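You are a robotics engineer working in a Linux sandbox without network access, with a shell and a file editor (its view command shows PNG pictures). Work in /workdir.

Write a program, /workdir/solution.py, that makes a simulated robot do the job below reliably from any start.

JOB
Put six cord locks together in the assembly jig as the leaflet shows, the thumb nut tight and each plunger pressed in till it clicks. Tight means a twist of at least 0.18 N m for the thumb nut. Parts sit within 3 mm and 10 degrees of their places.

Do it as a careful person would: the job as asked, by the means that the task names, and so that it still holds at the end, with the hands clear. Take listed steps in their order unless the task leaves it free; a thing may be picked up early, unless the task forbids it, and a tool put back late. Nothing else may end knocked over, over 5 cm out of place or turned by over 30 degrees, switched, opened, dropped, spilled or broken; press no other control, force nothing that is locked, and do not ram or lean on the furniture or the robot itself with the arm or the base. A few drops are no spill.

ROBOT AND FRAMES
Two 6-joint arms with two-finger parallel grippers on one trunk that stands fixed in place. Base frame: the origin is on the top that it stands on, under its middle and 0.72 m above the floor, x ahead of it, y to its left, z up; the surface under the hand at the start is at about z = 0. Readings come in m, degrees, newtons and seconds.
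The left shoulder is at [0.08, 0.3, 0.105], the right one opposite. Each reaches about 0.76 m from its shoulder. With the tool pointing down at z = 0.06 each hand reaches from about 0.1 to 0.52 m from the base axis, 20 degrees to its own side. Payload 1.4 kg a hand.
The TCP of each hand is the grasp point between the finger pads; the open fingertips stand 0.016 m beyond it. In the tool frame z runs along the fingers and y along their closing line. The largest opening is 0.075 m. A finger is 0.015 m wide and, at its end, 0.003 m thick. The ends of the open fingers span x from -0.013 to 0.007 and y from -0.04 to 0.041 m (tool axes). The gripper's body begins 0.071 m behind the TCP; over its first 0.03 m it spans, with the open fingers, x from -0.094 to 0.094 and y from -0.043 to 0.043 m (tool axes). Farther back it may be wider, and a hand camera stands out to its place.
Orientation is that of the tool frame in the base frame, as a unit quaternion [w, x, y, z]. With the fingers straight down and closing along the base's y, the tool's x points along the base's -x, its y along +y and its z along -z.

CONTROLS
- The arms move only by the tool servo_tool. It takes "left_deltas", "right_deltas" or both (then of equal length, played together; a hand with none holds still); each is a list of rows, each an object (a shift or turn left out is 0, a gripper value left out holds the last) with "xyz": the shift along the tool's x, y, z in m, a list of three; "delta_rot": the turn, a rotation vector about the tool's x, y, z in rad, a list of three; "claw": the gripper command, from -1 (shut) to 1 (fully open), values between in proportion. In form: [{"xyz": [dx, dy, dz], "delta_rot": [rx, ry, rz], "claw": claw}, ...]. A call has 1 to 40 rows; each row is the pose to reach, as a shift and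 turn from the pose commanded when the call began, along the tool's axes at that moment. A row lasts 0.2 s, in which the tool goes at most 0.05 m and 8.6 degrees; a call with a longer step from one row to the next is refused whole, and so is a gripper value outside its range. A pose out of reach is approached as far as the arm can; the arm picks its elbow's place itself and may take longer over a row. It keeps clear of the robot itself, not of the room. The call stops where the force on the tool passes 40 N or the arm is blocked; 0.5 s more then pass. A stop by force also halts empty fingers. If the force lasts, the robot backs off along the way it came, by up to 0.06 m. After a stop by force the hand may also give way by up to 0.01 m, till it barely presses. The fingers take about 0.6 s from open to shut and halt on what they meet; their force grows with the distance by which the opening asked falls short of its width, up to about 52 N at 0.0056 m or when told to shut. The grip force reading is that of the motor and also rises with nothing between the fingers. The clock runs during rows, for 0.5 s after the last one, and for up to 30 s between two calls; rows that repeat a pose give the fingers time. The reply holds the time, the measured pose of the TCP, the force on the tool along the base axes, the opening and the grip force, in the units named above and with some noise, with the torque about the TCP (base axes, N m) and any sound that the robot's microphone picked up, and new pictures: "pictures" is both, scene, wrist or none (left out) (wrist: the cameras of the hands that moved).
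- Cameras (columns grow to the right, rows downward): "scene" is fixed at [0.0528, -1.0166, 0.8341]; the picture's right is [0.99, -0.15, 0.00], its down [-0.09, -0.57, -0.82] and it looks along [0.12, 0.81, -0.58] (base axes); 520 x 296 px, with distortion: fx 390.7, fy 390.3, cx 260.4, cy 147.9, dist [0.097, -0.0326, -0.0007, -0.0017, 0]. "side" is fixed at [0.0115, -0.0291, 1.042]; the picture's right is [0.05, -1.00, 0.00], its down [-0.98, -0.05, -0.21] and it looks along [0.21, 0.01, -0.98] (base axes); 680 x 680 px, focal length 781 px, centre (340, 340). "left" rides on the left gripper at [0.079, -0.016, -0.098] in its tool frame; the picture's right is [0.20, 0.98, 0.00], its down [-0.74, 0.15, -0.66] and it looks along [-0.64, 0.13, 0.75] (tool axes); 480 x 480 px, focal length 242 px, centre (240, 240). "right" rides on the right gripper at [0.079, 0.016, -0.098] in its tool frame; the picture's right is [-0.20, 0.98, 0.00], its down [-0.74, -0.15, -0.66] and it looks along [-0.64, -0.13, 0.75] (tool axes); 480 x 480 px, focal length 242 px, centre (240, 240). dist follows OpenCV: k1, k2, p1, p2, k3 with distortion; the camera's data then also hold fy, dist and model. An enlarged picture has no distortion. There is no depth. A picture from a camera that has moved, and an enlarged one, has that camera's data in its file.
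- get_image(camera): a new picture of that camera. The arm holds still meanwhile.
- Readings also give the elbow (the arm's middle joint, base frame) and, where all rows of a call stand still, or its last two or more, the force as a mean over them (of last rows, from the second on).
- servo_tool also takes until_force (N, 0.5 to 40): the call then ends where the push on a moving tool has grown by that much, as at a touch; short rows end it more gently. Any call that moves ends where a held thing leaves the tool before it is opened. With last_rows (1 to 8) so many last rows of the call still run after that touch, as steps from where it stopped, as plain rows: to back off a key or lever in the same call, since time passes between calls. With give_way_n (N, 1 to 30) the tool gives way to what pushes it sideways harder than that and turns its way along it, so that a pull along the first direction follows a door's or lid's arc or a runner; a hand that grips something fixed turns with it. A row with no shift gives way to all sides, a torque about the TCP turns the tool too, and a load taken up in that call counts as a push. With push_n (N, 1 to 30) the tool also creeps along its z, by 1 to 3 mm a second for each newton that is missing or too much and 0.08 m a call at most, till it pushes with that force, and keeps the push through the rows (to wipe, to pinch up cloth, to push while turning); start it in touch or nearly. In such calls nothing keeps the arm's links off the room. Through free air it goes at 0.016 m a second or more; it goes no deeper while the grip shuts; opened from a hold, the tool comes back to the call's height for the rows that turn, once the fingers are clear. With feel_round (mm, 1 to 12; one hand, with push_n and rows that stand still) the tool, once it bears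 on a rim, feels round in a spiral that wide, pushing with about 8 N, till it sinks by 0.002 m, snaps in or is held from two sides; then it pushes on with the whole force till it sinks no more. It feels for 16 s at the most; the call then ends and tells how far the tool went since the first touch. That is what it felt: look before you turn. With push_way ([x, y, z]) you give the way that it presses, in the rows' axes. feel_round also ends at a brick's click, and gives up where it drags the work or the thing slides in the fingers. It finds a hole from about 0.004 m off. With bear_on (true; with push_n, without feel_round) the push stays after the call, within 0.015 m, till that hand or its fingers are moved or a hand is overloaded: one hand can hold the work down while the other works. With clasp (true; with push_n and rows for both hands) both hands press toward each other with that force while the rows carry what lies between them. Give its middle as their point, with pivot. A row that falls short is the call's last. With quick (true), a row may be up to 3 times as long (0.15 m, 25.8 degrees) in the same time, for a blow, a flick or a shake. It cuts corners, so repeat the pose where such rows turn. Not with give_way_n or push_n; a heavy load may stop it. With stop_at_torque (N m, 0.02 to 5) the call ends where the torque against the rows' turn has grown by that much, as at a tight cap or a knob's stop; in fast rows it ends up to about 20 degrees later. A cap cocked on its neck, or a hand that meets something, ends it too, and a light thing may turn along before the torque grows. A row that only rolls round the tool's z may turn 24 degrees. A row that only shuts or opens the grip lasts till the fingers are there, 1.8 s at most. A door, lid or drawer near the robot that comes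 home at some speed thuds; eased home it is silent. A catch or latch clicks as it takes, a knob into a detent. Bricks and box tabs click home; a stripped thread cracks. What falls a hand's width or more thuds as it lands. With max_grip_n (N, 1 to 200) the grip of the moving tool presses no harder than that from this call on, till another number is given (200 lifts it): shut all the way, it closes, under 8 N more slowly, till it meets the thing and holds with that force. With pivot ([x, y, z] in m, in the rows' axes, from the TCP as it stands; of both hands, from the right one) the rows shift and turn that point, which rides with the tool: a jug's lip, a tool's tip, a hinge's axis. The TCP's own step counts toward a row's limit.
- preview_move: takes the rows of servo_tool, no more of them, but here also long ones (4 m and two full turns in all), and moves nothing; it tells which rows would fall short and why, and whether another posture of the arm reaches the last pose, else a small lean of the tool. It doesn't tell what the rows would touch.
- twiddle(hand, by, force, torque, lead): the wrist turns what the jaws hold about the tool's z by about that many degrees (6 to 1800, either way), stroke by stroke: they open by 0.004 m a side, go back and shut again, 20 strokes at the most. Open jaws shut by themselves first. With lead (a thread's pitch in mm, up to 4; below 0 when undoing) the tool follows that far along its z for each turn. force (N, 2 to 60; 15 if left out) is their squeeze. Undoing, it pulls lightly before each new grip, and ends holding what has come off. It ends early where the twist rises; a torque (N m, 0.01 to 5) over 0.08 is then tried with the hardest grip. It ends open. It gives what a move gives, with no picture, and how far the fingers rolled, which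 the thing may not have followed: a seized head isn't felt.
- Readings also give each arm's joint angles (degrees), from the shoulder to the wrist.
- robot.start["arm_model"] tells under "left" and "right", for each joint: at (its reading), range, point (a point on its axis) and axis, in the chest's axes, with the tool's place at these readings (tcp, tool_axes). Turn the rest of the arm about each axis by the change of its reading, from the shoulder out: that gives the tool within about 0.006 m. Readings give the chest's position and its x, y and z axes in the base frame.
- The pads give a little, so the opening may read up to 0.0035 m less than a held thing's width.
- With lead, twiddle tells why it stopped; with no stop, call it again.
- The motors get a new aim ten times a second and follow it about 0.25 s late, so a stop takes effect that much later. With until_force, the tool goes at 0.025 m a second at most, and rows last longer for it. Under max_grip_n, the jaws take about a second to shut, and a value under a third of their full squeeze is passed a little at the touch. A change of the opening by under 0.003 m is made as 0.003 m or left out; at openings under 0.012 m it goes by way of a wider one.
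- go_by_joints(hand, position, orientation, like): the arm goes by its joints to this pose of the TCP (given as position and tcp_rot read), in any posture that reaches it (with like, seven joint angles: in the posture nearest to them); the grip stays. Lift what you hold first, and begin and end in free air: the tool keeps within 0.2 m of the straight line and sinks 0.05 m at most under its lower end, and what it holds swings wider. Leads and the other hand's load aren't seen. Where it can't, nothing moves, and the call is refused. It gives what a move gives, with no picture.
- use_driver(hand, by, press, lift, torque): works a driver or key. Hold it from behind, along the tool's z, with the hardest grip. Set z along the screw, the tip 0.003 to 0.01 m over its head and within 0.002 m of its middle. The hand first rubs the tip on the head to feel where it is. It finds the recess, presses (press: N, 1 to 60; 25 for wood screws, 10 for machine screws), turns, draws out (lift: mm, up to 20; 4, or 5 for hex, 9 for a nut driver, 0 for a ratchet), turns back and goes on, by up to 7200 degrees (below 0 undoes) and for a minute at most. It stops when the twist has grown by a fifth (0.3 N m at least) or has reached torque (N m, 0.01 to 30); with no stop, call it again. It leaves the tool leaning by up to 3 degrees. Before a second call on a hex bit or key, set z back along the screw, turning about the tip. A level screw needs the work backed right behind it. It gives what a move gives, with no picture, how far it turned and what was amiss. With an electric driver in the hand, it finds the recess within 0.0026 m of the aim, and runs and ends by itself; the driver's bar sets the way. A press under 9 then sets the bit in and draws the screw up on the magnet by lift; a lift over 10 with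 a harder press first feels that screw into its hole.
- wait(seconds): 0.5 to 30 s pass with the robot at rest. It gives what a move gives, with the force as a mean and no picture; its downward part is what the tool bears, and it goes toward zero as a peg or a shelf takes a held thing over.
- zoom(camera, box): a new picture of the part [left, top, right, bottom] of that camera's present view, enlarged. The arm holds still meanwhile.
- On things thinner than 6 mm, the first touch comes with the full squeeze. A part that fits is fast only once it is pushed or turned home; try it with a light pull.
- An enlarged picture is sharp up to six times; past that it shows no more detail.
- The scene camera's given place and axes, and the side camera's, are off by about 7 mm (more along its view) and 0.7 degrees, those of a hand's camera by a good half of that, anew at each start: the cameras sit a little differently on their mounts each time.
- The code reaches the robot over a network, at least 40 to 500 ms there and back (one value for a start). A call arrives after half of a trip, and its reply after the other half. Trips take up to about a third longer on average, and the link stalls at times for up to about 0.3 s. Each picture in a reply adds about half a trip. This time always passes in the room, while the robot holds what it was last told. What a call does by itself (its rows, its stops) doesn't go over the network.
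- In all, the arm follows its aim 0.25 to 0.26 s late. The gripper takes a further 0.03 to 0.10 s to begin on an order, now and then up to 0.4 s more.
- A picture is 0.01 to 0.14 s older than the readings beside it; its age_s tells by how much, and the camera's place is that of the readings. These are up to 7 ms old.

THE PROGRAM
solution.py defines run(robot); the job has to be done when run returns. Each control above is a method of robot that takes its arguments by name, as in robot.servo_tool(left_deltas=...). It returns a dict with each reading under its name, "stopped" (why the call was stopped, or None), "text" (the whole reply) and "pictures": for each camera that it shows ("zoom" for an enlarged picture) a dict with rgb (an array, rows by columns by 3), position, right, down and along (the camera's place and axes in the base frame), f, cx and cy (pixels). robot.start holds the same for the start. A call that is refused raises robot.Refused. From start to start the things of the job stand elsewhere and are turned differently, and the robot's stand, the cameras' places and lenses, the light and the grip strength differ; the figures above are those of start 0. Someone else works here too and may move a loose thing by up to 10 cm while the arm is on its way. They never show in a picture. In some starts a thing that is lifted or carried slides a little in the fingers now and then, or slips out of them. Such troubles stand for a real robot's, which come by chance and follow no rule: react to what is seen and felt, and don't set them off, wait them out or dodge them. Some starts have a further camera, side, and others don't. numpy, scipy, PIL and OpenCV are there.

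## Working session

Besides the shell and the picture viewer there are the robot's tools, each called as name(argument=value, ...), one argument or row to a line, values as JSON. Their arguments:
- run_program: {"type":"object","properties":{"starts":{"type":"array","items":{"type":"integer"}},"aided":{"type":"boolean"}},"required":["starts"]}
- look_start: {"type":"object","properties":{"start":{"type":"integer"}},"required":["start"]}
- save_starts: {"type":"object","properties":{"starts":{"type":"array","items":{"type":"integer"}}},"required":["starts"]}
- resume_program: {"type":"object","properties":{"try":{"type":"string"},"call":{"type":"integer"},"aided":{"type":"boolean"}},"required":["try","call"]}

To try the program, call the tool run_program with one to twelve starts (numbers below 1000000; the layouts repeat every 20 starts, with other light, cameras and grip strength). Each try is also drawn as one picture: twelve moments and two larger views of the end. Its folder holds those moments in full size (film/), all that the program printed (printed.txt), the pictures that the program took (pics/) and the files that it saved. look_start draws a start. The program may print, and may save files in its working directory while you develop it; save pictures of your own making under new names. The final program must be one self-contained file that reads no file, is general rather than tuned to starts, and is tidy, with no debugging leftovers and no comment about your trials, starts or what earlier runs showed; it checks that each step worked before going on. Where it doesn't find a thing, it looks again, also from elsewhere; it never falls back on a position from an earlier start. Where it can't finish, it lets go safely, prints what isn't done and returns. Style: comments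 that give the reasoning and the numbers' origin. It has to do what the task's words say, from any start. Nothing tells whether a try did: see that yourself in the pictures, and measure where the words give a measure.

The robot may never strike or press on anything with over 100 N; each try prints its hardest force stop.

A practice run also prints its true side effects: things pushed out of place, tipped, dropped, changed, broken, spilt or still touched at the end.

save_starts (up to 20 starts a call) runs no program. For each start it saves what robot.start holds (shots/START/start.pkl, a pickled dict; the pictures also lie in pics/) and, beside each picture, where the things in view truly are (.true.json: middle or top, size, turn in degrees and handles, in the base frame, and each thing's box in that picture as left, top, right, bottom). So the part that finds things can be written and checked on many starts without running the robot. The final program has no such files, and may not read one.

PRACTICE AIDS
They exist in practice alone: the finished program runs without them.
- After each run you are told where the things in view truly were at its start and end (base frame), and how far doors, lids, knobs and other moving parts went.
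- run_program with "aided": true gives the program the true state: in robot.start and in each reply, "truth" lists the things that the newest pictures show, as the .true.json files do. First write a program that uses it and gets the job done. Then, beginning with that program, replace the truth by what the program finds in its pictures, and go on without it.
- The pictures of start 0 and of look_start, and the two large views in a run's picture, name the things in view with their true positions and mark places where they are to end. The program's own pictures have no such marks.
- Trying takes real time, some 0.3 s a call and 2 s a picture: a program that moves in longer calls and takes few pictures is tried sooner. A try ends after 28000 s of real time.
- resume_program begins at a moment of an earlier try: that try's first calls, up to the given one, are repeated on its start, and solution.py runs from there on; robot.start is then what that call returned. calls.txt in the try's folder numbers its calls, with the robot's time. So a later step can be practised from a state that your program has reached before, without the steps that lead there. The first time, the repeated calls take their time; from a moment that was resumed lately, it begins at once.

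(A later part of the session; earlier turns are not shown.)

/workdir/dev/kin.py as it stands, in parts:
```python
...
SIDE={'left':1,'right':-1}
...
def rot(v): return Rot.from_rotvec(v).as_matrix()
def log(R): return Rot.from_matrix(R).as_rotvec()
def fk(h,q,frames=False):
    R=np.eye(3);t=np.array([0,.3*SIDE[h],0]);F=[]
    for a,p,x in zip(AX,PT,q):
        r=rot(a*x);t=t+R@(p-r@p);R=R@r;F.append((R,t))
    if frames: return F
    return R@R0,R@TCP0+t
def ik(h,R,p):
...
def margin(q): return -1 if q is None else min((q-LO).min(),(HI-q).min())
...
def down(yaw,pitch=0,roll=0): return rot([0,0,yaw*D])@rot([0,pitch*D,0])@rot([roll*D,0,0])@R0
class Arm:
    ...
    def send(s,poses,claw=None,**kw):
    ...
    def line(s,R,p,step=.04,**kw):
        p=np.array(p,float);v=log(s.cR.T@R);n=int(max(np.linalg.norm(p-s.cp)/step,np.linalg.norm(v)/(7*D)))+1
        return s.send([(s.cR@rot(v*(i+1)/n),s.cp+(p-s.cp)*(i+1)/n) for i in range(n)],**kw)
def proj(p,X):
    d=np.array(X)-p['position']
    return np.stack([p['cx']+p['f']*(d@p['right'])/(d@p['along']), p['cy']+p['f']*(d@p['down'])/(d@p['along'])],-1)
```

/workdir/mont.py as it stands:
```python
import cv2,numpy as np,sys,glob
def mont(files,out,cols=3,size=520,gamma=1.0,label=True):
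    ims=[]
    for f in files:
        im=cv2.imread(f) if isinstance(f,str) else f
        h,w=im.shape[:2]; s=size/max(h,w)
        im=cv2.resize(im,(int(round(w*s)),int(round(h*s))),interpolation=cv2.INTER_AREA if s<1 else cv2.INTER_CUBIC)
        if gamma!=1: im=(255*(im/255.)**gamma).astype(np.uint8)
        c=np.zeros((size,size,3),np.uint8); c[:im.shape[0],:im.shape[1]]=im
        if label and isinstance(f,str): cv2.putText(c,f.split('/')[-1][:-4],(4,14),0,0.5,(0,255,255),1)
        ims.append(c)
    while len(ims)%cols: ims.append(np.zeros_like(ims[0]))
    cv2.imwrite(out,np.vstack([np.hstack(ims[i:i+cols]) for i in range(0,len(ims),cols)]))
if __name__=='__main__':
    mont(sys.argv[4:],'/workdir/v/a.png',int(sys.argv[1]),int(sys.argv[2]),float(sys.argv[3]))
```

View /workdir/v/a.png

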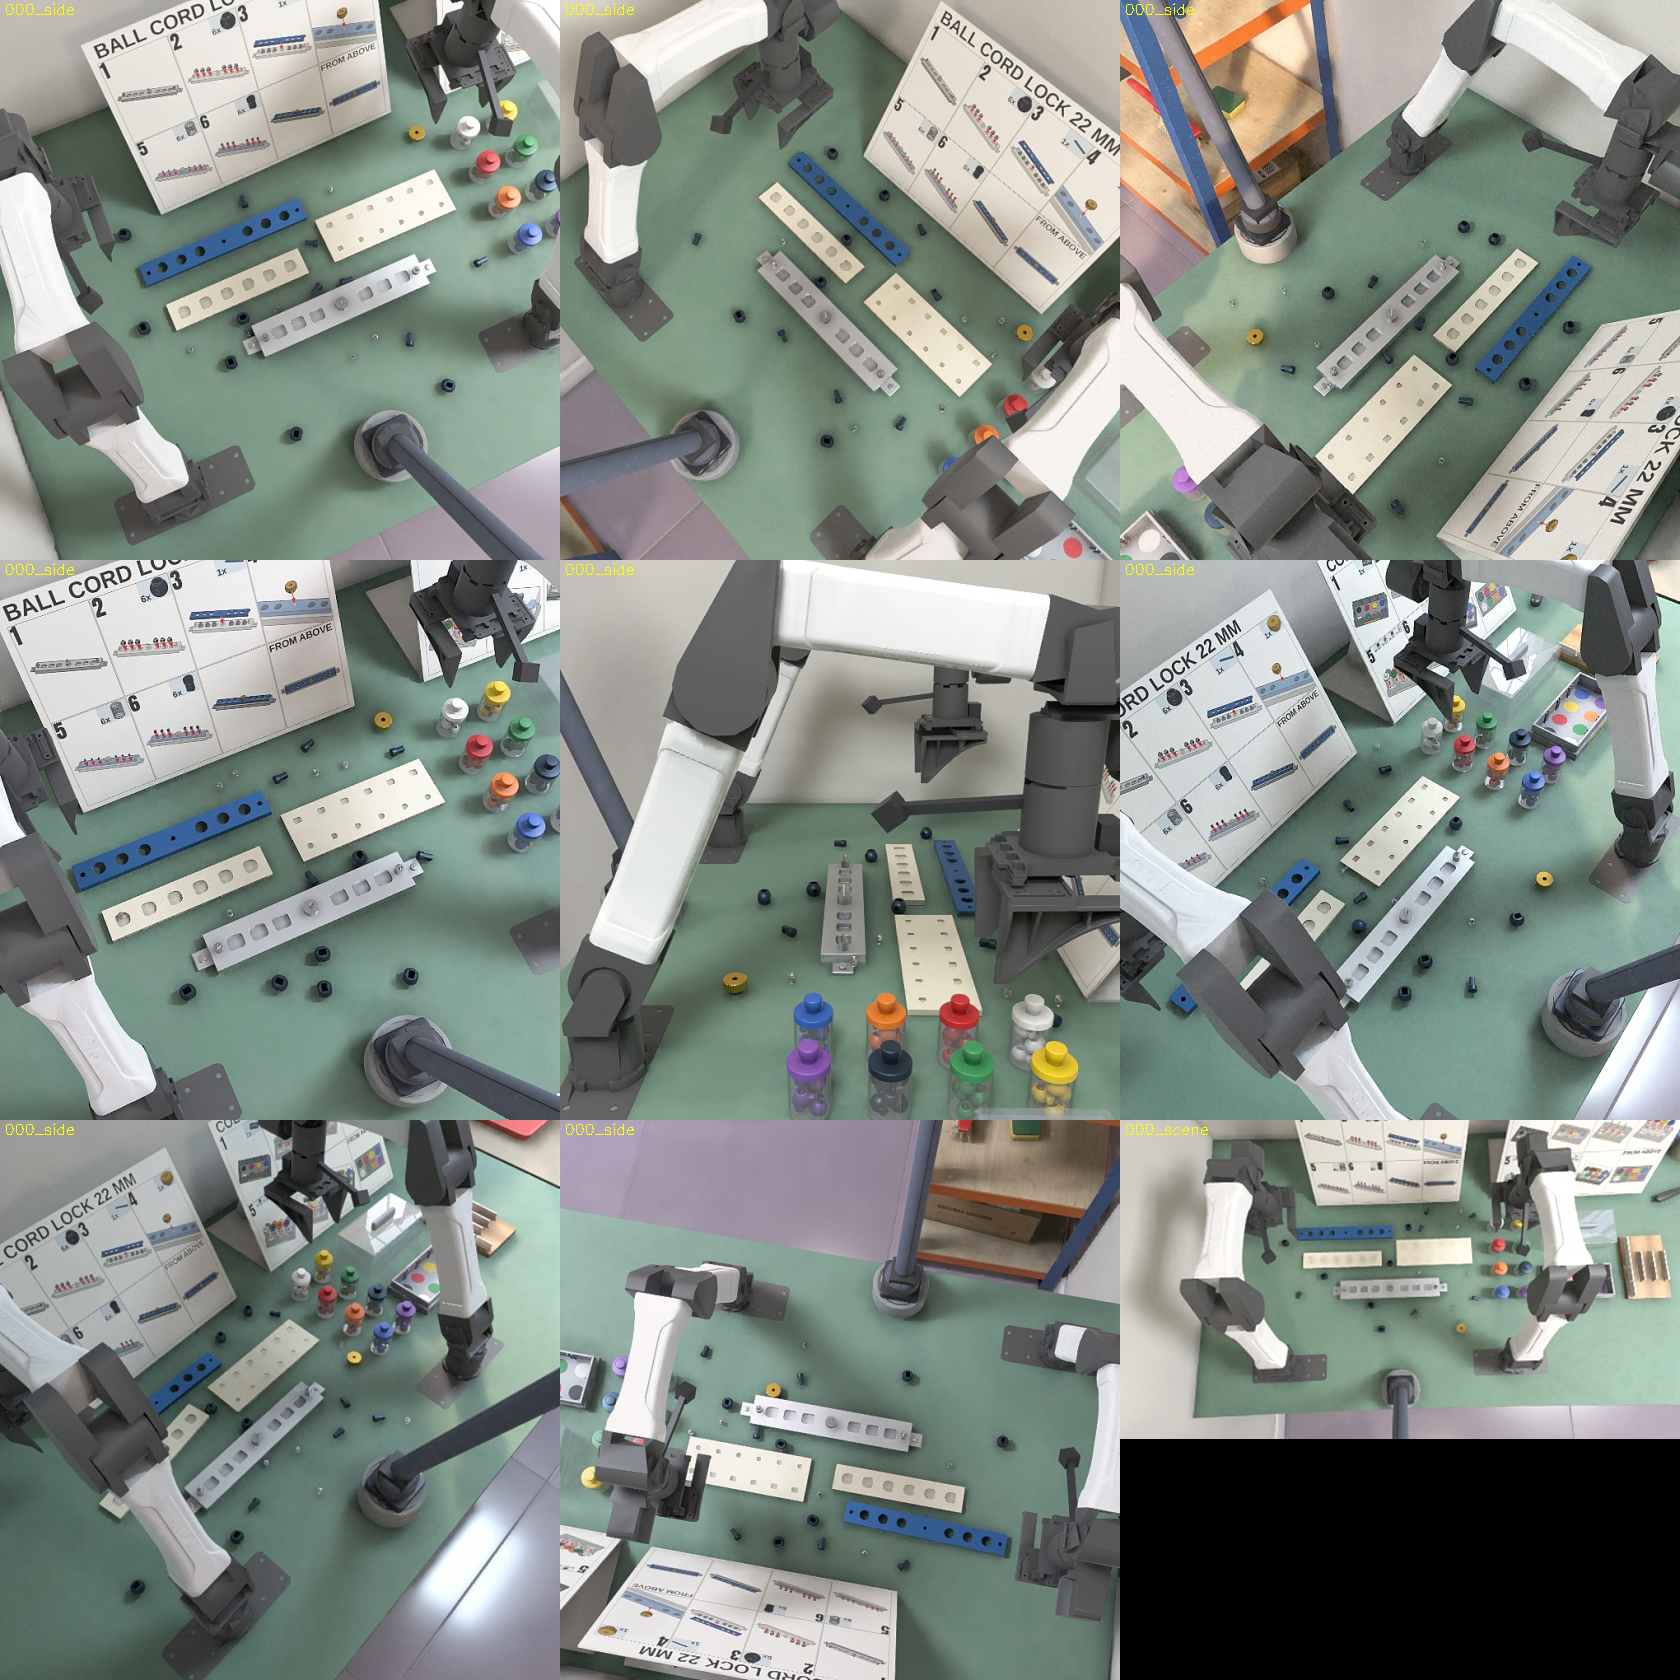

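```bash
cd /workdir; cat >> dev/kin.py <<'E'
def jmove(a,R,p,**kw):
    q0=ik(a.h,a.cR,a.cp);q1=ik(a.h,R,np.array(p,float))
    assert margin(q1)>2*D,q1
    n=2
    while True:
        ps=[fk(a.h,q0+(q1-q0)*i/n) for i in range(n+1)]
        if all(np.linalg.norm(b[1]-c[1])<.045 and np.linalg.norm(log(b[0].T@c[0]))<8*D for b,c in zip(ps,ps[1:])): break
        n+=1
    r=a.send(ps[1:],**kw)
    if np.linalg.norm(a.p-a.cp)>.006: print('LOST',a.p,a.cp); a.cR,a.cp=a.R,a.p
    return r
def zoomat(robot,cam,p,X,w):
    u,v=proj(p,X);H,W=p['rgb'].shape[:2]
    u=int(np.clip(u-w/2,0,W-w));v=int(np.clip(v-w/2,0,H-w))
    return robot.zoom(camera=cam,box=[u,v,u+w,v+w])['pictures']['zoom']
E
cat > solution.py <<'E'
import sys,pickle; sys.path.insert(0,'/workdir/dev')
from kin import *
def run(robot):
    a=Arm(robot,'right'); S=robot.start['pictures']['side']; out=[]
    def z(X,w,cam='side',P=None): out.append((a.R,a.p,a.r['right_finger_gap'],zoomat(robot,cam,P or S,X,w)))
    p=np.array([.3,-.2,.14])
    y=p-S['position'];y/=np.linalg.norm(y);x=np.cross(y,[0,0,-1.]);x/=np.linalg.norm(x)
    R=np.array([x,y,np.cross(x,y)]).T
    a.line(a.cR,a.cp+[-.05,0,0.02])
    jmove(a,R,p);z(p+R@[-.02,0,-.11],480);z(p+R@[-.03,0,-.04],220);z(p,113)
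    R2=R@rot([0,0,-90*D])
    jmove(a,R2,p);z(p+R2@[-.02,0,-.11],480);z(p+R2@[0,0,-.04],260);z(p,140)
    a.line(a.cR,a.cp,claw=-.7);z(p+R2@[0,0,-.04],260);z(p,113)
    jmove(a,down(0,-30),[.42,-.3,.2])
    for X in ([.24,-.13,.02],[.24,0,.02],[.24,.13,.02],[.13,-.17,0],[.33,-.2,0],[.43,0,0]):
        z(X,113)
    pickle.dump(out,open('d.pkl','wb'))
E
```

```text
(no output)
```

run_program(
  starts=[16],
  aided=true,
)

```text
start 16: the program crashed; ended at 1 s after 1 calls; force stops 0; side effects: none; picture: runs/005_start16/film.png
truly, at the start (base frame, m): keeper bar middle [0.44, 0.148, 0.006], turned -90.0 degrees; cord lock ball middle [0.312, 0.209, 0.01], turned 114.0 degrees; small spring middle [0.497, -0.193, 0.005], turned 39.0 degrees; cord lock ball middle [0.413, 0.321, 0.01], turned 140.0 degrees; small spring middle [0.447, -0.179, 0.005], turned -103.0 degrees; cord lock ball middle [0.225, 0.077, 0.01], turned -161.0 degrees; cord lock ball middle [0.344, 0.021, 0.01], turned -24.0 degrees; small spring middle [0.314, -0.063, 0.005], turned 29.0 degrees; cord lock ball middle [0.451, -0.035, 0.01], turned -170.0 degrees; small spring middle [0.213, -0.153, 0.005], turned -157.0 degrees; cord lock ball middle [0.158, 0.049, 0.01], turned -89.0 degrees; small spring middle [0.282, -0.124, 0.01], turned 163.0 degrees; thumb nut middle [0.153, -0.172, 0.008], turned -83.0 degrees; loose plunger middle [0.261, 0.28, 0.006], turned 160.0 degrees; loose plunger middle [0.2, -0.042, 0.006], turned 131.0 degrees; loose plunger middle [0.448, -0.072, 0.006], turned 152.0 degrees
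truly, at the end (base frame, m): keeper bar middle [0.44, 0.148, 0.006], turned -90.0 degrees; cord lock ball middle [0.312, 0.209, 0.01], turned 114.0 degrees; small spring middle [0.497, -0.193, 0.005], turned 39.0 degrees; cord lock ball middle [0.413, 0.321, 0.01], turned 140.0 degrees; small spring middle [0.447, -0.179, 0.005], turned -103.0 degrees; cord lock ball middle [0.225, 0.077, 0.01], turned -161.0 degrees; small spring middle [0.309, -0.202, 0.005], turned -97.0 degrees; cord lock ball middle [0.344, 0.021, 0.01], turned -24.0 degrees; small spring middle [0.314, -0.063, 0.005], turned 29.0 degrees; cord lock ball middle [0.451, -0.035, 0.01], turned -170.0 degrees; small spring middle [0.213, -0.153, 0.005], turned -157.0 degrees; cord lock ball middle [0.158, 0.049, 0.01], turned -89.0 degrees; small spring middle [0.282, -0.124, 0.01], turned 163.0 degrees; thumb nut middle [0.153, -0.172, 0.008], turned -83.0 degrees; loose plunger middle [0.261, 0.28, 0.006], turned 160.0 degrees; loose plunger middle [0.2, -0.042, 0.006], turned 131.0 degrees
Traceback (most recent call last):
  File "solution.py", line 10, in run
    jmove(a,R,p);z(p+R@[-.02,0,-.11],480);z(p+R@[-.03,0,-.04],220);z(p,113)
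    ~~~~~^^^^^^^
  File "/workdir/dev/kin.py", line 60, in jmove
    assert margin(q1)>2*D,q1
           ^^^^^^^^^^^^^^
AssertionError: [ 0.52262553  0.29011961 -0.0747841   0.01501177 -0.34746947 -0.60308951]
```

```bash
cd /workdir; sed -i 's/    R=np.array(\[x,y,np.cross(x,y)\]).T/    R=np.array([x,y,np.cross(x,y)]).T@rot([0,-20*D,0])/; s/R2=R@rot(\[0,0,-90\*D\])/R2=R@rot([0,0,-90*D])/' solution.py
```

```text
(no output)
```

run_program(
  starts=[16],
  aided=true,
)

```text
start 16: the program ran to its end; ended at 13 s after 19 calls; force stops 0; side effects: none; picture: runs/006_start16/film.png
truly, at the start (base frame, m): keeper bar middle [0.44, 0.148, 0.006], turned -90.0 degrees; cord lock ball middle [0.312, 0.209, 0.01], turned 114.0 degrees; small spring middle [0.497, -0.193, 0.005], turned 39.0 degrees; cord lock ball middle [0.413, 0.321, 0.01], turned 140.0 degrees; small spring middle [0.447, -0.179, 0.005], turned -103.0 degrees; cord lock ball middle [0.225, 0.077, 0.01], turned -161.0 degrees; cord lock ball middle [0.344, 0.021, 0.01], turned -24.0 degrees; small spring middle [0.314, -0.063, 0.005], turned 29.0 degrees; cord lock ball middle [0.451, -0.035, 0.01], turned -170.0 degrees; small spring middle [0.213, -0.153, 0.005], turned -157.0 degrees; cord lock ball middle [0.158, 0.049, 0.01], turned -89.0 degrees; small spring middle [0.282, -0.124, 0.01], turned 163.0 degrees; thumb nut middle [0.153, -0.172, 0.008], turned -83.0 degrees; loose plunger middle [0.261, 0.28, 0.006], turned 160.0 degrees; loose plunger middle [0.2, -0.042, 0.006], turned 131.0 degrees; loose plunger middle [0.448, -0.072, 0.006], turned 152.0 degrees
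truly, at the end (base frame, m): keeper bar middle [0.44, 0.148, 0.006], turned -90.0 degrees; cord lock ball middle [0.312, 0.209, 0.01], turned 114.0 degrees; small spring middle [0.497, -0.193, 0.005], turned 39.0 degrees; cord lock ball middle [0.413, 0.321, 0.01], turned 140.0 degrees; small spring middle [0.447, -0.179, 0.005], turned -103.0 degrees; cord lock ball middle [0.225, 0.077, 0.01], turned -161.0 degrees; cord lock ball middle [0.344, 0.021, 0.01], turned -24.0 degrees; small spring middle [0.314, -0.063, 0.005], turned 29.0 degrees; cord lock ball middle [0.451, -0.035, 0.01], turned -170.0 degrees; small spring middle [0.213, -0.153, 0.005], turned -157.0 degrees; cord lock ball middle [0.158, 0.049, 0.01], turned -89.0 degrees; small spring middle [0.282, -0.124, 0.01], turned 163.0 degrees; thumb nut middle [0.153, -0.172, 0.008], turned -83.0 degrees; loose plunger middle [0.261, 0.28, 0.006], turned 160.0 degrees; loose plunger middle [0.2, -0.042, 0.006], turned 131.0 degrees; loose plunger middle [0.448, -0.072, 0.006], turned 152.0 degrees
```

```bash
cd /workdir; cat > /tmp/g.py <<'E'
import sys,pickle,cv2; sys.path[:0]=['/workdir/dev','/workdir']
from kin import *
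from mont import mont
d=pickle.load(open('runs/006_start16/d.pkl','rb'))
ims=[]
for k,(R,p,g,P) in enumerate(d[:8]):
    im=(255*(P['rgb'][:,:,::-1]/255.)**.6).astype(np.uint8).copy()
    ax=0 if k<3 else 1
    st=.02 if P['f']<2000 else .01 if P['f']<3500 else .005
    for a in np.arange(-30,31)*st:
        for z in np.arange(-30,8)*st:
            X=np.zeros(3);X[ax]=a;X[2]=z
            u,v=proj(P,p+R@X);cv2.circle(im,(int(u),int(v)),3 if abs(a)+abs(z)<1e-6 else 1,(0,0,255) if abs(a*z)<1e-9 else (0,255,255),-1)
    ims.append(im)
mont([ims[i] for i in (0,1,2,3,4,7)],'v/a.png',3,680)
mont([x[3]['rgb'][:,:,::-1] for x in d[8:]],'v/b.png',3,600,.7)
E
python3 /tmp/g.py
```

```text
(no output)
```

View /workdir/v/a.png

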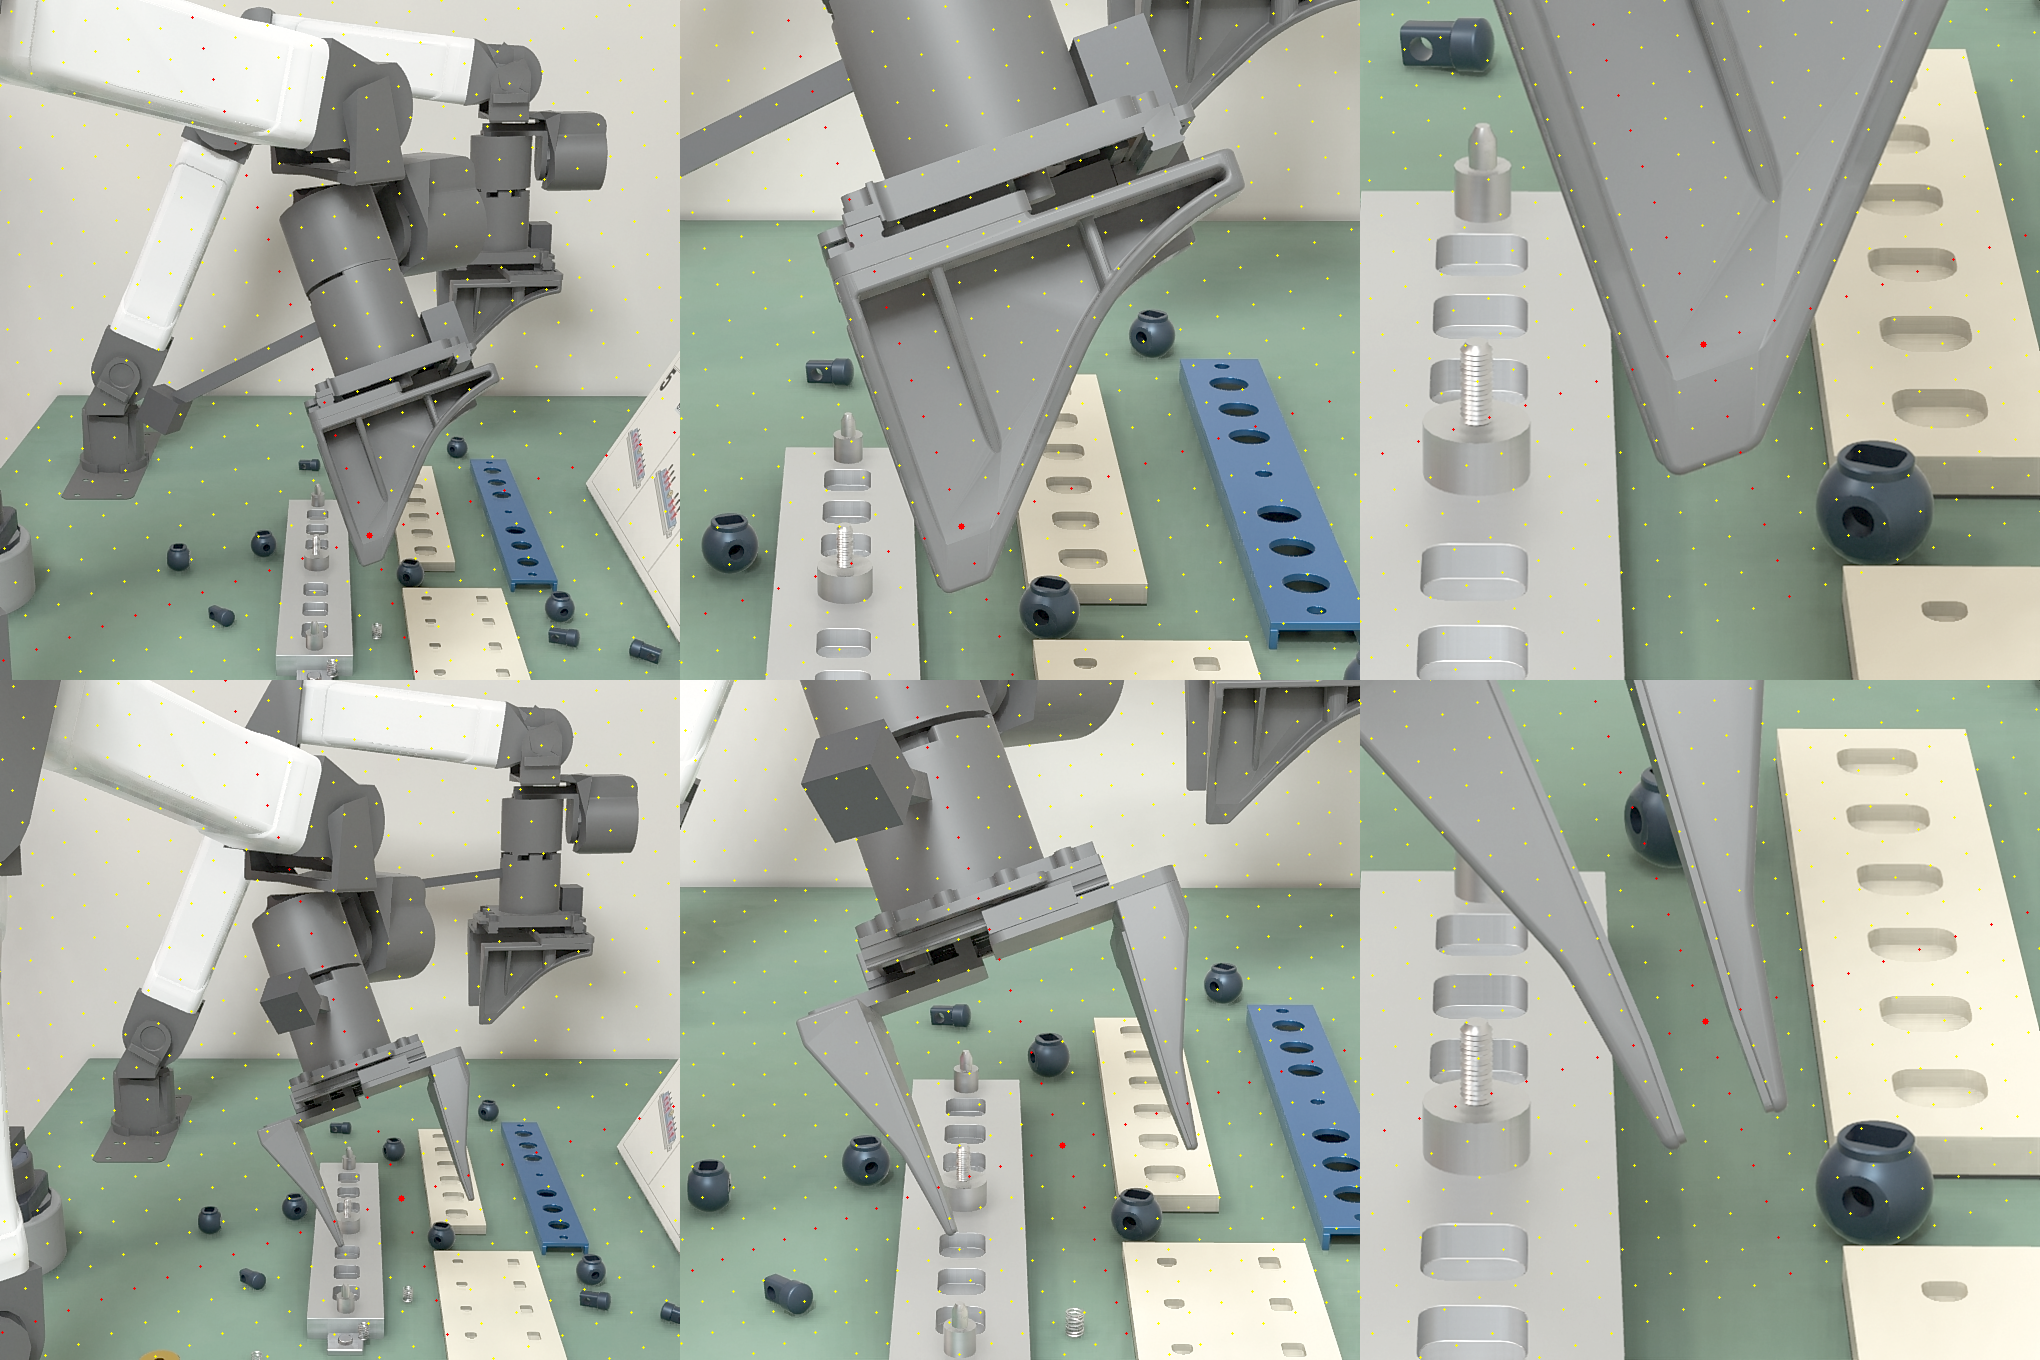

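```bash
cd /workdir; cat > solution.py <<'E'
import sys,pickle; sys.path.insert(0,'/workdir/dev')
from kin import *
def run(robot):
    rng=np.random.default_rng(1); out=[]; fing=[]
    A={h:Arm(robot,h) for h in SIDE}
    for h,a in A.items():
        P=robot.start['pictures'][h]
        a.line(a.cR,a.cp+[-.03,0,0.01])
        jmove(a,down(-SIDE[h]*45),[.30,SIDE[h]*.1,.1])
        for c in (1,0,-.6,-1):
            r=a.line(a.cR,a.cp,claw=c,pictures='wrist');P=r['pictures'][h]
            g=r[h+'_finger_gap']
            fing.append((h,g,P,[zoomat(robot,h,P,a.p+a.R@[.006,s*g/2,.005],80) for s in ((1,-1) if c>-.5 else (0,))],a.R,a.p))
        jmove(a,down(0,-20),[.3,SIDE[h]*.36,.16])
    for h,a in A.items():
        def rec():
            r=a.line(a.cR,a.cp,pictures='wrist');P=r['pictures'][h]
            Z=[robot.zoom(camera=h,box=[u,v,u+240,v+240])['pictures']['zoom'] for v in (0,160) for u in (0,240)]
            im=np.zeros((800,960,3),np.uint8)
            im[320:,:480]=Z[2]['rgb'];im[320:,480:]=Z[3]['rgb'];im[:400,:480]=Z[0]['rgb'][:400];im[:400,480:]=Z[1]['rgb'][:400]
            Q=dict(Z[0]);Q['rgb']=im
            out.append(dict(h=h,r={k:v for k,v in r.items() if k.startswith(h)},P=P,Q=Q))
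        n=0
        while n<30:
            R=down(-SIDE[h]*45+rng.uniform(-110,110),rng.uniform(-25,30),rng.uniform(-15,15))
            T=np.array([rng.uniform(.24,.36),rng.uniform(-.1,.16),0]);v=R@[-.55,0,.83]
            cam=T-v*rng.uniform(.2,.3);p=cam-R@[.079,0,-.098]
            q=ik(h,R,p)
            if margin(q)<6*D or p[2]<.1 or not .17<p[0]<.38 or cam[0]<.12 or cam[2]<.12 or (p+R@[-.1,0,-.05])[2]<.1: continue
            jmove(a,R,p);rec();n+=1
        R=down(-SIDE[h]*30);p=np.array([.26,0.03,.09]);q0=ik(h,R,p)
        for k in range(10):
            jmove(a,*fk(h,q0+rng.choice([-1,1],6)*1.5*D));jmove(a,R,p);rec()
        jmove(a,R,p+[0,0,.04])
        jmove(a,down(0,-20),[.3,SIDE[h]*.36,.16])
    pickle.dump(out,open('d.pkl','wb'));pickle.dump(fing,open('f.pkl','wb'))
E
df -h /workdir | tail -1
```

```text
/dev/vda        252G  1.5G   80G   2% /
```

run_program(
  starts=[0,5,16],
  aided=true,
)

```text
start 0: the program crashed; ended at 486 s after 528 calls; force stops 0; side effects: none; picture: runs/007_start0/film.png
truly, at the start (base frame, m): keeper bar middle [0.39, 0.098, 0.006], turned -90.0 degrees; cord lock ball middle [0.442, 0.092, 0.01], turned -42.0 degrees; small spring middle [0.445, 0.021, 0.005], turned -56.0 degrees; cord lock ball middle [0.205, 0.182, 0.01], turned 73.0 degrees; cord lock ball middle [0.233, 0.309, 0.01], turned 35.0 degrees; small spring middle [0.467, -0.262, 0.005], turned -94.0 degrees; cord lock ball middle [0.191, 0.134, 0.009], turned 77.0 degrees; cord lock ball middle [0.337, -0.031, 0.01], turned -153.0 degrees; cord lock ball middle [0.394, -0.177, 0.01], turned -115.0 degrees; thumb nut middle [0.242, -0.21, 0.008], turned 103.0 degrees; loose plunger middle [0.148, 0.219, 0.006], turned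 -16.0 degrees; loose plunger middle [0.264, -0.024, 0.006], turned 167.0 degrees; loose plunger middle [0.419, -0.069, 0.006], turned 51.0 degrees; loose plunger middle [0.164, -0.045, 0.006], turned 70.0 degrees; loose plunger middle [0.42, -0.233, 0.006], turned 146.0 degrees; loose plunger middle [0.075, -0.09, 0.006], turned -165.0 degrees
truly, at the end (base frame, m): keeper bar middle [0.39, 0.098, 0.006], turned -90.0 degrees; cord lock ball middle [0.442, 0.092, 0.01], turned -42.0 degrees; small spring middle [0.445, 0.021, 0.005], turned -56.0 degrees; cord lock ball middle [0.205, 0.182, 0.01], turned 73.0 degrees; small spring middle [0.33, 0.102, 0.01], turned -83.0 degrees; cord lock ball middle [0.233, 0.309, 0.01], turned 35.0 degrees; small spring middle [0.467, -0.262, 0.005], turned -94.0 degrees; cord lock ball middle [0.191, 0.134, 0.009], turned 77.0 degrees; cord lock ball middle [0.337, -0.031, 0.01], turned -153.0 degrees; cord lock ball middle [0.394, -0.177, 0.01], turned -115.0 degrees; small spring middle [0.255, -0.165, 0.005], turned 121.0 degrees; thumb nut middle [0.242, -0.21, 0.008], turned 103.0 degrees; loose plunger middle [0.148, 0.219, 0.006], turned -16.0 degrees; loose plunger middle [0.264, -0.024, 0.006], turned 167.0 degrees; loose plunger middle [0.419, -0.069, 0.006], turned 51.0 degrees; loose plunger middle [0.164, -0.045, 0.006], turned 70.0 degrees
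Traceback (most recent call last):
  File "solution.py", line 34, in run
    jmove(a,R,p+[0,0,.04])
    ~~~~~^^^^^^^^^^^^^^^^^
  File "/workdir/dev/kin.py", line 60, in jmove
    assert margin(q1)>2*D,q1
           ^^^^^^^^^^^^^^
AssertionError: [ 0.97606149  0.64456353 -0.62103082 -0.02353271  0.         -0.45246271]

start 5: the program crashed; ended at 457 s after 528 calls; force stops 0; side effects: none; picture: runs/007_start5/film.png
truly, at the start (base frame, m): keeper bar middle [0.431, 0.219, 0.006], turned -90.0 degrees; cord lock ball middle [0.199, 0.1, 0.01], turned 65.0 degrees; cord lock ball middle [0.495, 0.066, 0.01], turned 85.0 degrees; cord lock ball middle [0.197, 0.188, 0.01], turned -75.0 degrees; cord lock ball middle [0.493, 0.161, 0.01], turned 41.0 degrees; cord lock ball middle [0.2, 0.282, 0.01], turned 54.0 degrees; cord lock ball middle [0.323, -0.029, 0.01], turned -115.0 degrees; small spring middle [0.493, -0.083, 0.005], turned 76.0 degrees; thumb nut middle [0.195, 0.047, 0.008], turned 79.0 degrees; loose plunger middle [0.284, 0.26, 0.006], turned -178.0 degrees; loose plunger middle [0.218, -0.22, 0.006], turned 140.0 degrees; loose plunger middle [0.459, -0.127, 0.006], turned 100.0 degrees; loose plunger middle [0.494, -0.19, 0.006], turned -34.0 degrees; loose plunger middle [0.496, -0.143, 0.006], turned 80.0 degrees; loose plunger middle [0.196, -0.049, 0.006], turned -107.0 degrees; sample tube middle [0.377, -0.282, 0.033], turned 47.0 degrees
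truly, at the end (base frame, m): keeper bar middle [0.431, 0.219, 0.006], turned -90.0 degrees; cord lock ball middle [0.199, 0.1, 0.01], turned 65.0 degrees; small spring middle [0.308, 0.186, 0.005], turned -15.0 degrees; cord lock ball middle [0.495, 0.066, 0.01], turned 85.0 degrees; small spring middle [0.193, -0.009, 0.005], turned 92.0 degrees; cord lock ball middle [0.197, 0.188, 0.01], turned -75.0 degrees; cord lock ball middle [0.493, 0.161, 0.01], turned 41.0 degrees; cord lock ball middle [0.2, 0.282, 0.01], turned 54.0 degrees; small spring middle [0.233, 0.049, 0.005], turned 177.0 degrees; cord lock ball middle [0.323, -0.029, 0.01], turned -115.0 degrees; small spring middle [0.493, -0.083, 0.005], turned 76.0 degrees; thumb nut middle [0.195, 0.047, 0.008], turned 79.0 degrees; loose plunger middle [0.284, 0.26, 0.006], turned -178.0 degrees; loose plunger middle [0.218, -0.22, 0.006], turned 140.0 degrees; loose plunger middle [0.459, -0.127, 0.006], turned 100.0 degrees; loose plunger middle [0.494, -0.19, 0.006], turned -34.0 degrees
Traceback (most recent call last):
  File "solution.py", line 34, in run
    jmove(a,R,p+[0,0,.04])
    ~~~~~^^^^^^^^^^^^^^^^^
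  File "/workdir/dev/kin.py", line 60, in jmove
    assert margin(q1)>2*D,q1
           ^^^^^^^^^^^^^^
AssertionError: [ 0.97606149  0.64456353 -0.62103082 -0.02353271  0.         -0.45246271]

start 16: the program crashed; ended at 373 s after 528 calls; force stops 0; side effects: none; picture: runs/007_start16/film.png
truly, at the start (base frame, m): keeper bar middle [0.44, 0.148, 0.006], turned -90.0 degrees; cord lock ball middle [0.312, 0.209, 0.01], turned 114.0 degrees; small spring middle [0.497, -0.193, 0.005], turned 39.0 degrees; cord lock ball middle [0.413, 0.321, 0.01], turned 140.0 degrees; small spring middle [0.447, -0.179, 0.005], turned -103.0 degrees; cord lock ball middle [0.225, 0.077, 0.01], turned -161.0 degrees; cord lock ball middle [0.344, 0.021, 0.01], turned -24.0 degrees; small spring middle [0.314, -0.063, 0.005], turned 29.0 degrees; cord lock ball middle [0.451, -0.035, 0.01], turned -170.0 degrees; small spring middle [0.213, -0.153, 0.005], turned -157.0 degrees; cord lock ball middle [0.158, 0.049, 0.01], turned -89.0 degrees; small spring middle [0.282, -0.124, 0.01], turned 163.0 degrees; thumb nut middle [0.153, -0.172, 0.008], turned -83.0 degrees; loose plunger middle [0.261, 0.28, 0.006], turned 160.0 degrees; loose plunger middle [0.2, -0.042, 0.006], turned 131.0 degrees; loose plunger middle [0.448, -0.072, 0.006], turned 152.0 degrees
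truly, at the end (base frame, m): keeper bar middle [0.44, 0.148, 0.006], turned -90.0 degrees; cord lock ball middle [0.312, 0.209, 0.01], turned 114.0 degrees; small spring middle [0.497, -0.193, 0.005], turned 39.0 degrees; cord lock ball middle [0.413, 0.321, 0.01], turned 140.0 degrees; small spring middle [0.447, -0.179, 0.005], turned -103.0 degrees; cord lock ball middle [0.225, 0.077, 0.01], turned -161.0 degrees; small spring middle [0.309, -0.202, 0.005], turned -97.0 degrees; cord lock ball middle [0.344, 0.021, 0.01], turned -24.0 degrees; small spring middle [0.314, -0.063, 0.005], turned 29.0 degrees; cord lock ball middle [0.451, -0.035, 0.01], turned -170.0 degrees; small spring middle [0.213, -0.153, 0.005], turned -157.0 degrees; cord lock ball middle [0.158, 0.049, 0.01], turned -89.0 degrees; small spring middle [0.282, -0.124, 0.01], turned 163.0 degrees; thumb nut middle [0.153, -0.172, 0.008], turned -83.0 degrees; loose plunger middle [0.261, 0.28, 0.006], turned 160.0 degrees; loose plunger middle [0.2, -0.042, 0.006], turned 131.0 degrees
Traceback (most recent call last):
  File "solution.py", line 34, in run
    jmove(a,R,p+[0,0,.04])
    ~~~~~^^^^^^^^^^^^^^^^^
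  File "/workdir/dev/kin.py", line 60, in jmove
    assert margin(q1)>2*D,q1
           ^^^^^^^^^^^^^^
AssertionError: [ 0.97606149  0.64456353 -0.62103082 -0.02353271  0.         -0.45246271]
```

```bash
cd /workdir; ls runs; du -sh runs
```

```text
002_start5
003_start0
004_start0
005_start16
006_start16
007_start0
007_start16
007_start5
483M	runs
```

```bash
cd /workdir; cat > dev/load.py <<'E'
import glob,json,cv2,numpy as np
def pic(f):
    P=json.load(open(f[:-4]+'.json'))
    for k in ('position','right','down','along'): P[k]=np.array(P[k])
    P['rgb']=cv2.imread(f)[:,:,::-1].copy();P['name']=f.split('_')[-1][:-4];P['file']=f
    return P
def files(run): return sorted(glob.glob(f'/workdir/runs/{run}/pics/*.png'),key=lambda f:(int(f.split('/')[-1].split('_')[0]),f))
def calib(run):
    F=files(run)[4:];out=[]
    for k in range(20,len(F),5):
        P=pic(F[k]);Z=[pic(f) for f in F[k+1:k+5]]
        im=np.zeros((800,960,3),np.uint8)
        im[320:,:480]=Z[2]['rgb'];im[320:,480:]=Z[3]['rgb'];im[:400,:480]=Z[0]['rgb'][:400];im[:400,480:]=Z[1]['rgb'][:400]
        Q=dict(Z[0]);Q['rgb']=im
        out.append(dict(h=P['name'],P=P,Q=Q,Z=Z))
    return out
def rectify(P,x0,x1,y0,y1,z,res):
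    from kin import proj
    y,x=np.meshgrid(np.arange(y1,y0,-res),np.arange(x1,x0,-res))
    uv=proj(P,np.stack([x,y,0*x+z],-1)).astype(np.float32)-.5
    return cv2.remap(P['rgb'],uv[...,0],uv[...,1],cv2.INTER_CUBIC)
E
cat > /tmp/g.py <<'E'
import sys,pickle,cv2; sys.path[:0]=['/workdir/dev','/workdir']
from kin import *
from load import *
from mont import mont
F=files('007_start0')[4:];G=files('007_start5')[4:]
mont([F[i] for i in (0,1,2,6,7,9)]+[G[i] for i in (10,11,12,16,17,19)],'v/a.png',6,330,.6)
d=calib('007_start0')
for x in d[:3]: print([ (z['position'],z['along']) for z in [x['P']]+x['Z'][::3]])
E
python3 /tmp/g.py
```

```text
[(array([0.2991, 0.2337, 0.2088]), array([-0.0469, -0.7981, -0.6008])), (array([0.2991, 0.2337, 0.2088]), array([-0.0469, -0.7981, -0.6008])), (array([0.2991, 0.2337, 0.2088]), array([-0.0469, -0.7981, -0.6008]))]
[(array([0.1406, 0.1872, 0.176 ]), array([ 0.7513, -0.4275, -0.5028])), (array([0.1406, 0.1872, 0.176 ]), array([ 0.7513, -0.4275, -0.5028])), (array([0.1406, 0.1872, 0.176 ]), array([ 0.7513, -0.4275, -0.5028]))]
[(array([0.3561, 0.1534, 0.2466]), array([-0.4224, -0.4205, -0.803 ])), (array([0.3561, 0.1534, 0.2466]), array([-0.4224, -0.4205, -0.803 ])), (array([0.3561, 0.1534, 0.2466]), array([-0.4224, -0.4205, -0.803 ]))]
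```

View /workdir/v/a.png

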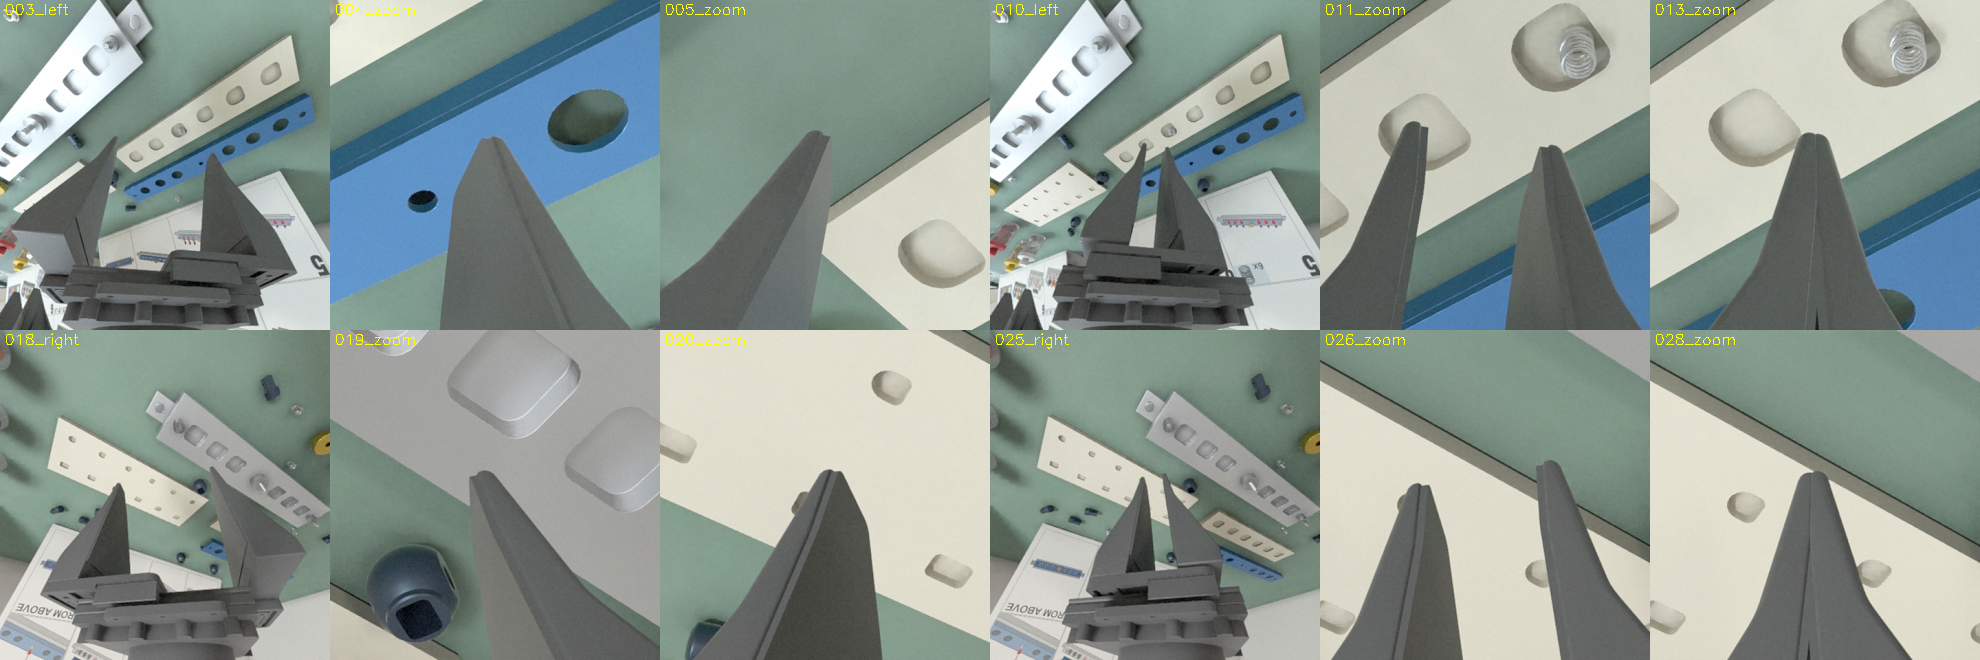

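```bash
cd /workdir; cat > /tmp/g.py <<'E'
import sys,pickle,cv2; sys.path[:0]=['/workdir/dev','/workdir']
from kin import *
from load import *
from mont import mont
o=[]
for h in SIDE:
    ims=np.array([cv2.imread(f'shots/{s}/pics/000_{h}.png') for s in range(20)])
    e=np.mean([cv2.Canny(cv2.GaussianBlur(i,(0,0),1),30,60) for i in ims],0)
    o.append(cv2.cvtColor(np.clip(e*4,0,255).astype(np.uint8),cv2.COLOR_GRAY2BGR))
mont(o+[f'shots/{s}/pics/000_{h}.png' for s,h in ((2,'left'),(4,'right'),(7,'left'),(9,'right'),(13,'left'),(17,'right'))],'v/a.png',4,400)
E
python3 /tmp/g.py
```

```text
(no output)
```

View /workdir/v/a.png

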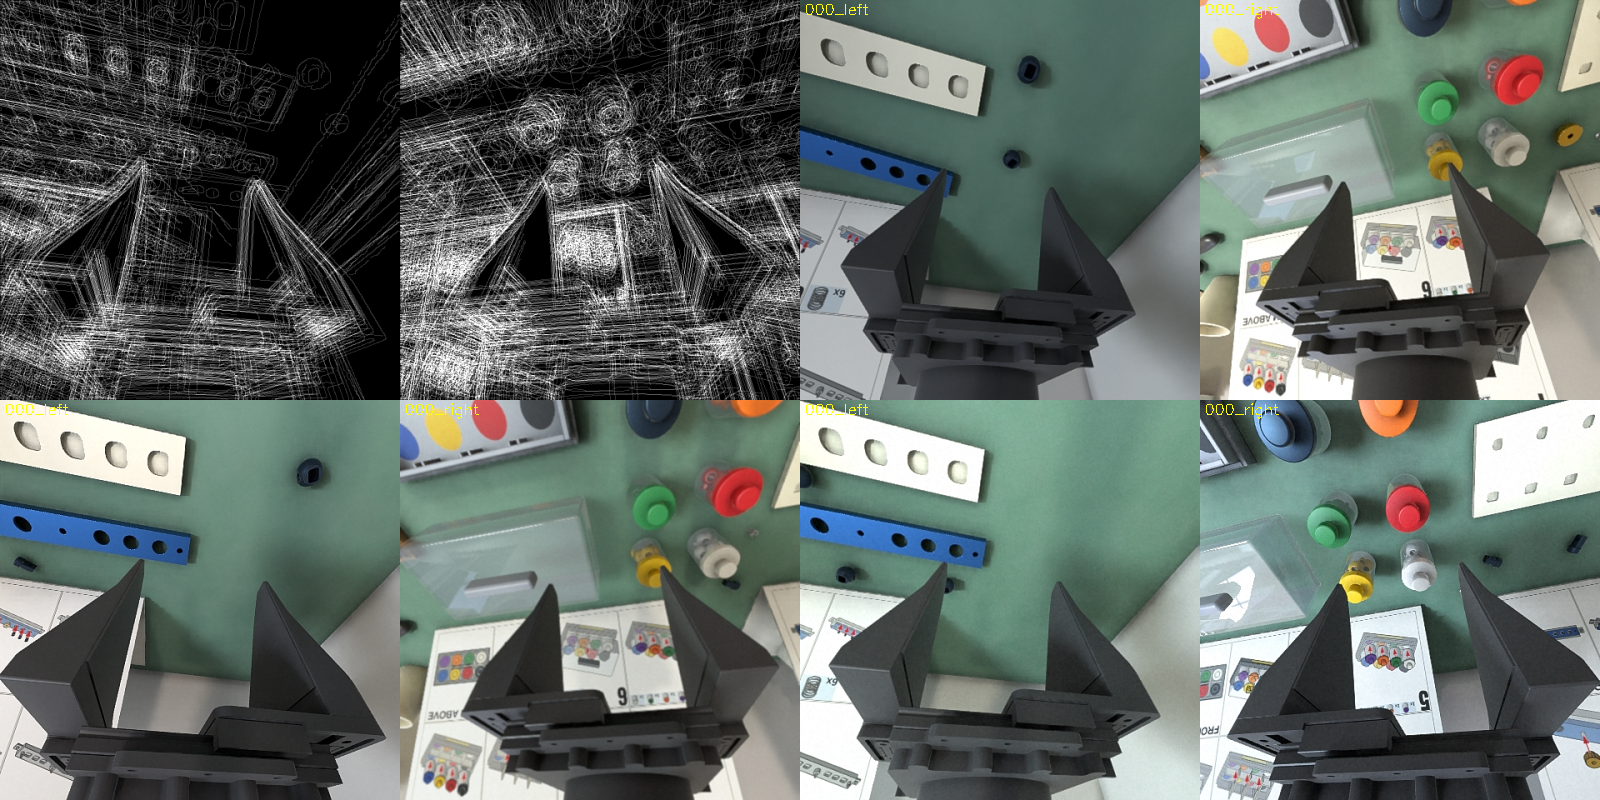

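```bash
cd /workdir; cat > /tmp/g.py <<'E'
import sys,pickle,cv2; sys.path[:0]=['/workdir/dev','/workdir']
from kin import *
from load import *
o=[]
for s in range(20):
    st=pickle.load(open(f'shots/{s}/start.pkl','rb'))['pictures']
    a,b=sorted([st['side'],st['scene']],key=lambda p:p['along'][2])
    im=rectify(a,-.1,.7,-.5,.7,0,.003)
    for o2 in (st['left'],b):
        i2=rectify(o2,-.1,.7,-.5,.7,0,.003);m=cv2.dilate((im.max(2)==0).astype(np.uint8),np.ones((3,3)))>0;im[m]=i2[m]
    im=im[:,:,::-1].copy()
    for x in np.arange(0,.7,.1):
        for y in np.arange(-.4,.7,.1): cv2.circle(im,(int((.7-y)/.003),int((.7-x)/.003)),1,(0,0,255) if abs(y)<.01 or abs(x-.5)<.01 else (0,255,255),-1)
    cv2.putText(im,str(s),(5,255),0,.7,(0,255,255),2)
    o.append(im)
cv2.imwrite('v/a.png',np.vstack([np.hstack(o[i:i+4]) for i in range(0,20,4)]))
E
python3 /tmp/g.py; grep -v == /tmp/lst.txt | python3 -c "
import sys,re,numpy as np
d={}
for l in sys.stdin:
    m=re.match(r'\s*([a-z ]+) \[(.*?)\]',l); d.setdefault(m[1],[]).append(eval(m[2]))
for k,v in d.items(): v=np.array(v);print(k,v.min(0),v.max(0))
v=np.array(d['small spring']);print(v[v[:,2]!=.005])
"
```

```text
cord lock ball [ 0.042 -0.264  0.009] [0.502 0.474 0.01 ]
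keeper bar [0.389 0.068 0.006] [0.483 0.28  0.006]
loose plunger [ 0.075 -0.326  0.006] [0.503 0.342 0.006]
small spring [ 0.054 -0.317  0.004] [0.519 0.248 0.01 ]
thumb nut [ 0.109 -0.266  0.008] [0.488 0.104 0.008]
sample tube [ 0.377 -0.282  0.033] [ 0.377 -0.282  0.033]
[[ 0.37   0.138  0.01 ]
 [ 0.24   0.121  0.004]
 [ 0.427 -0.208  0.004]
 [ 0.277 -0.124  0.01 ]
 [ 0.315  0.248  0.01 ]
 [ 0.282 -0.124  0.01 ]
 [ 0.399  0.006  0.004]
 [ 0.331  0.183  0.01 ]]
```

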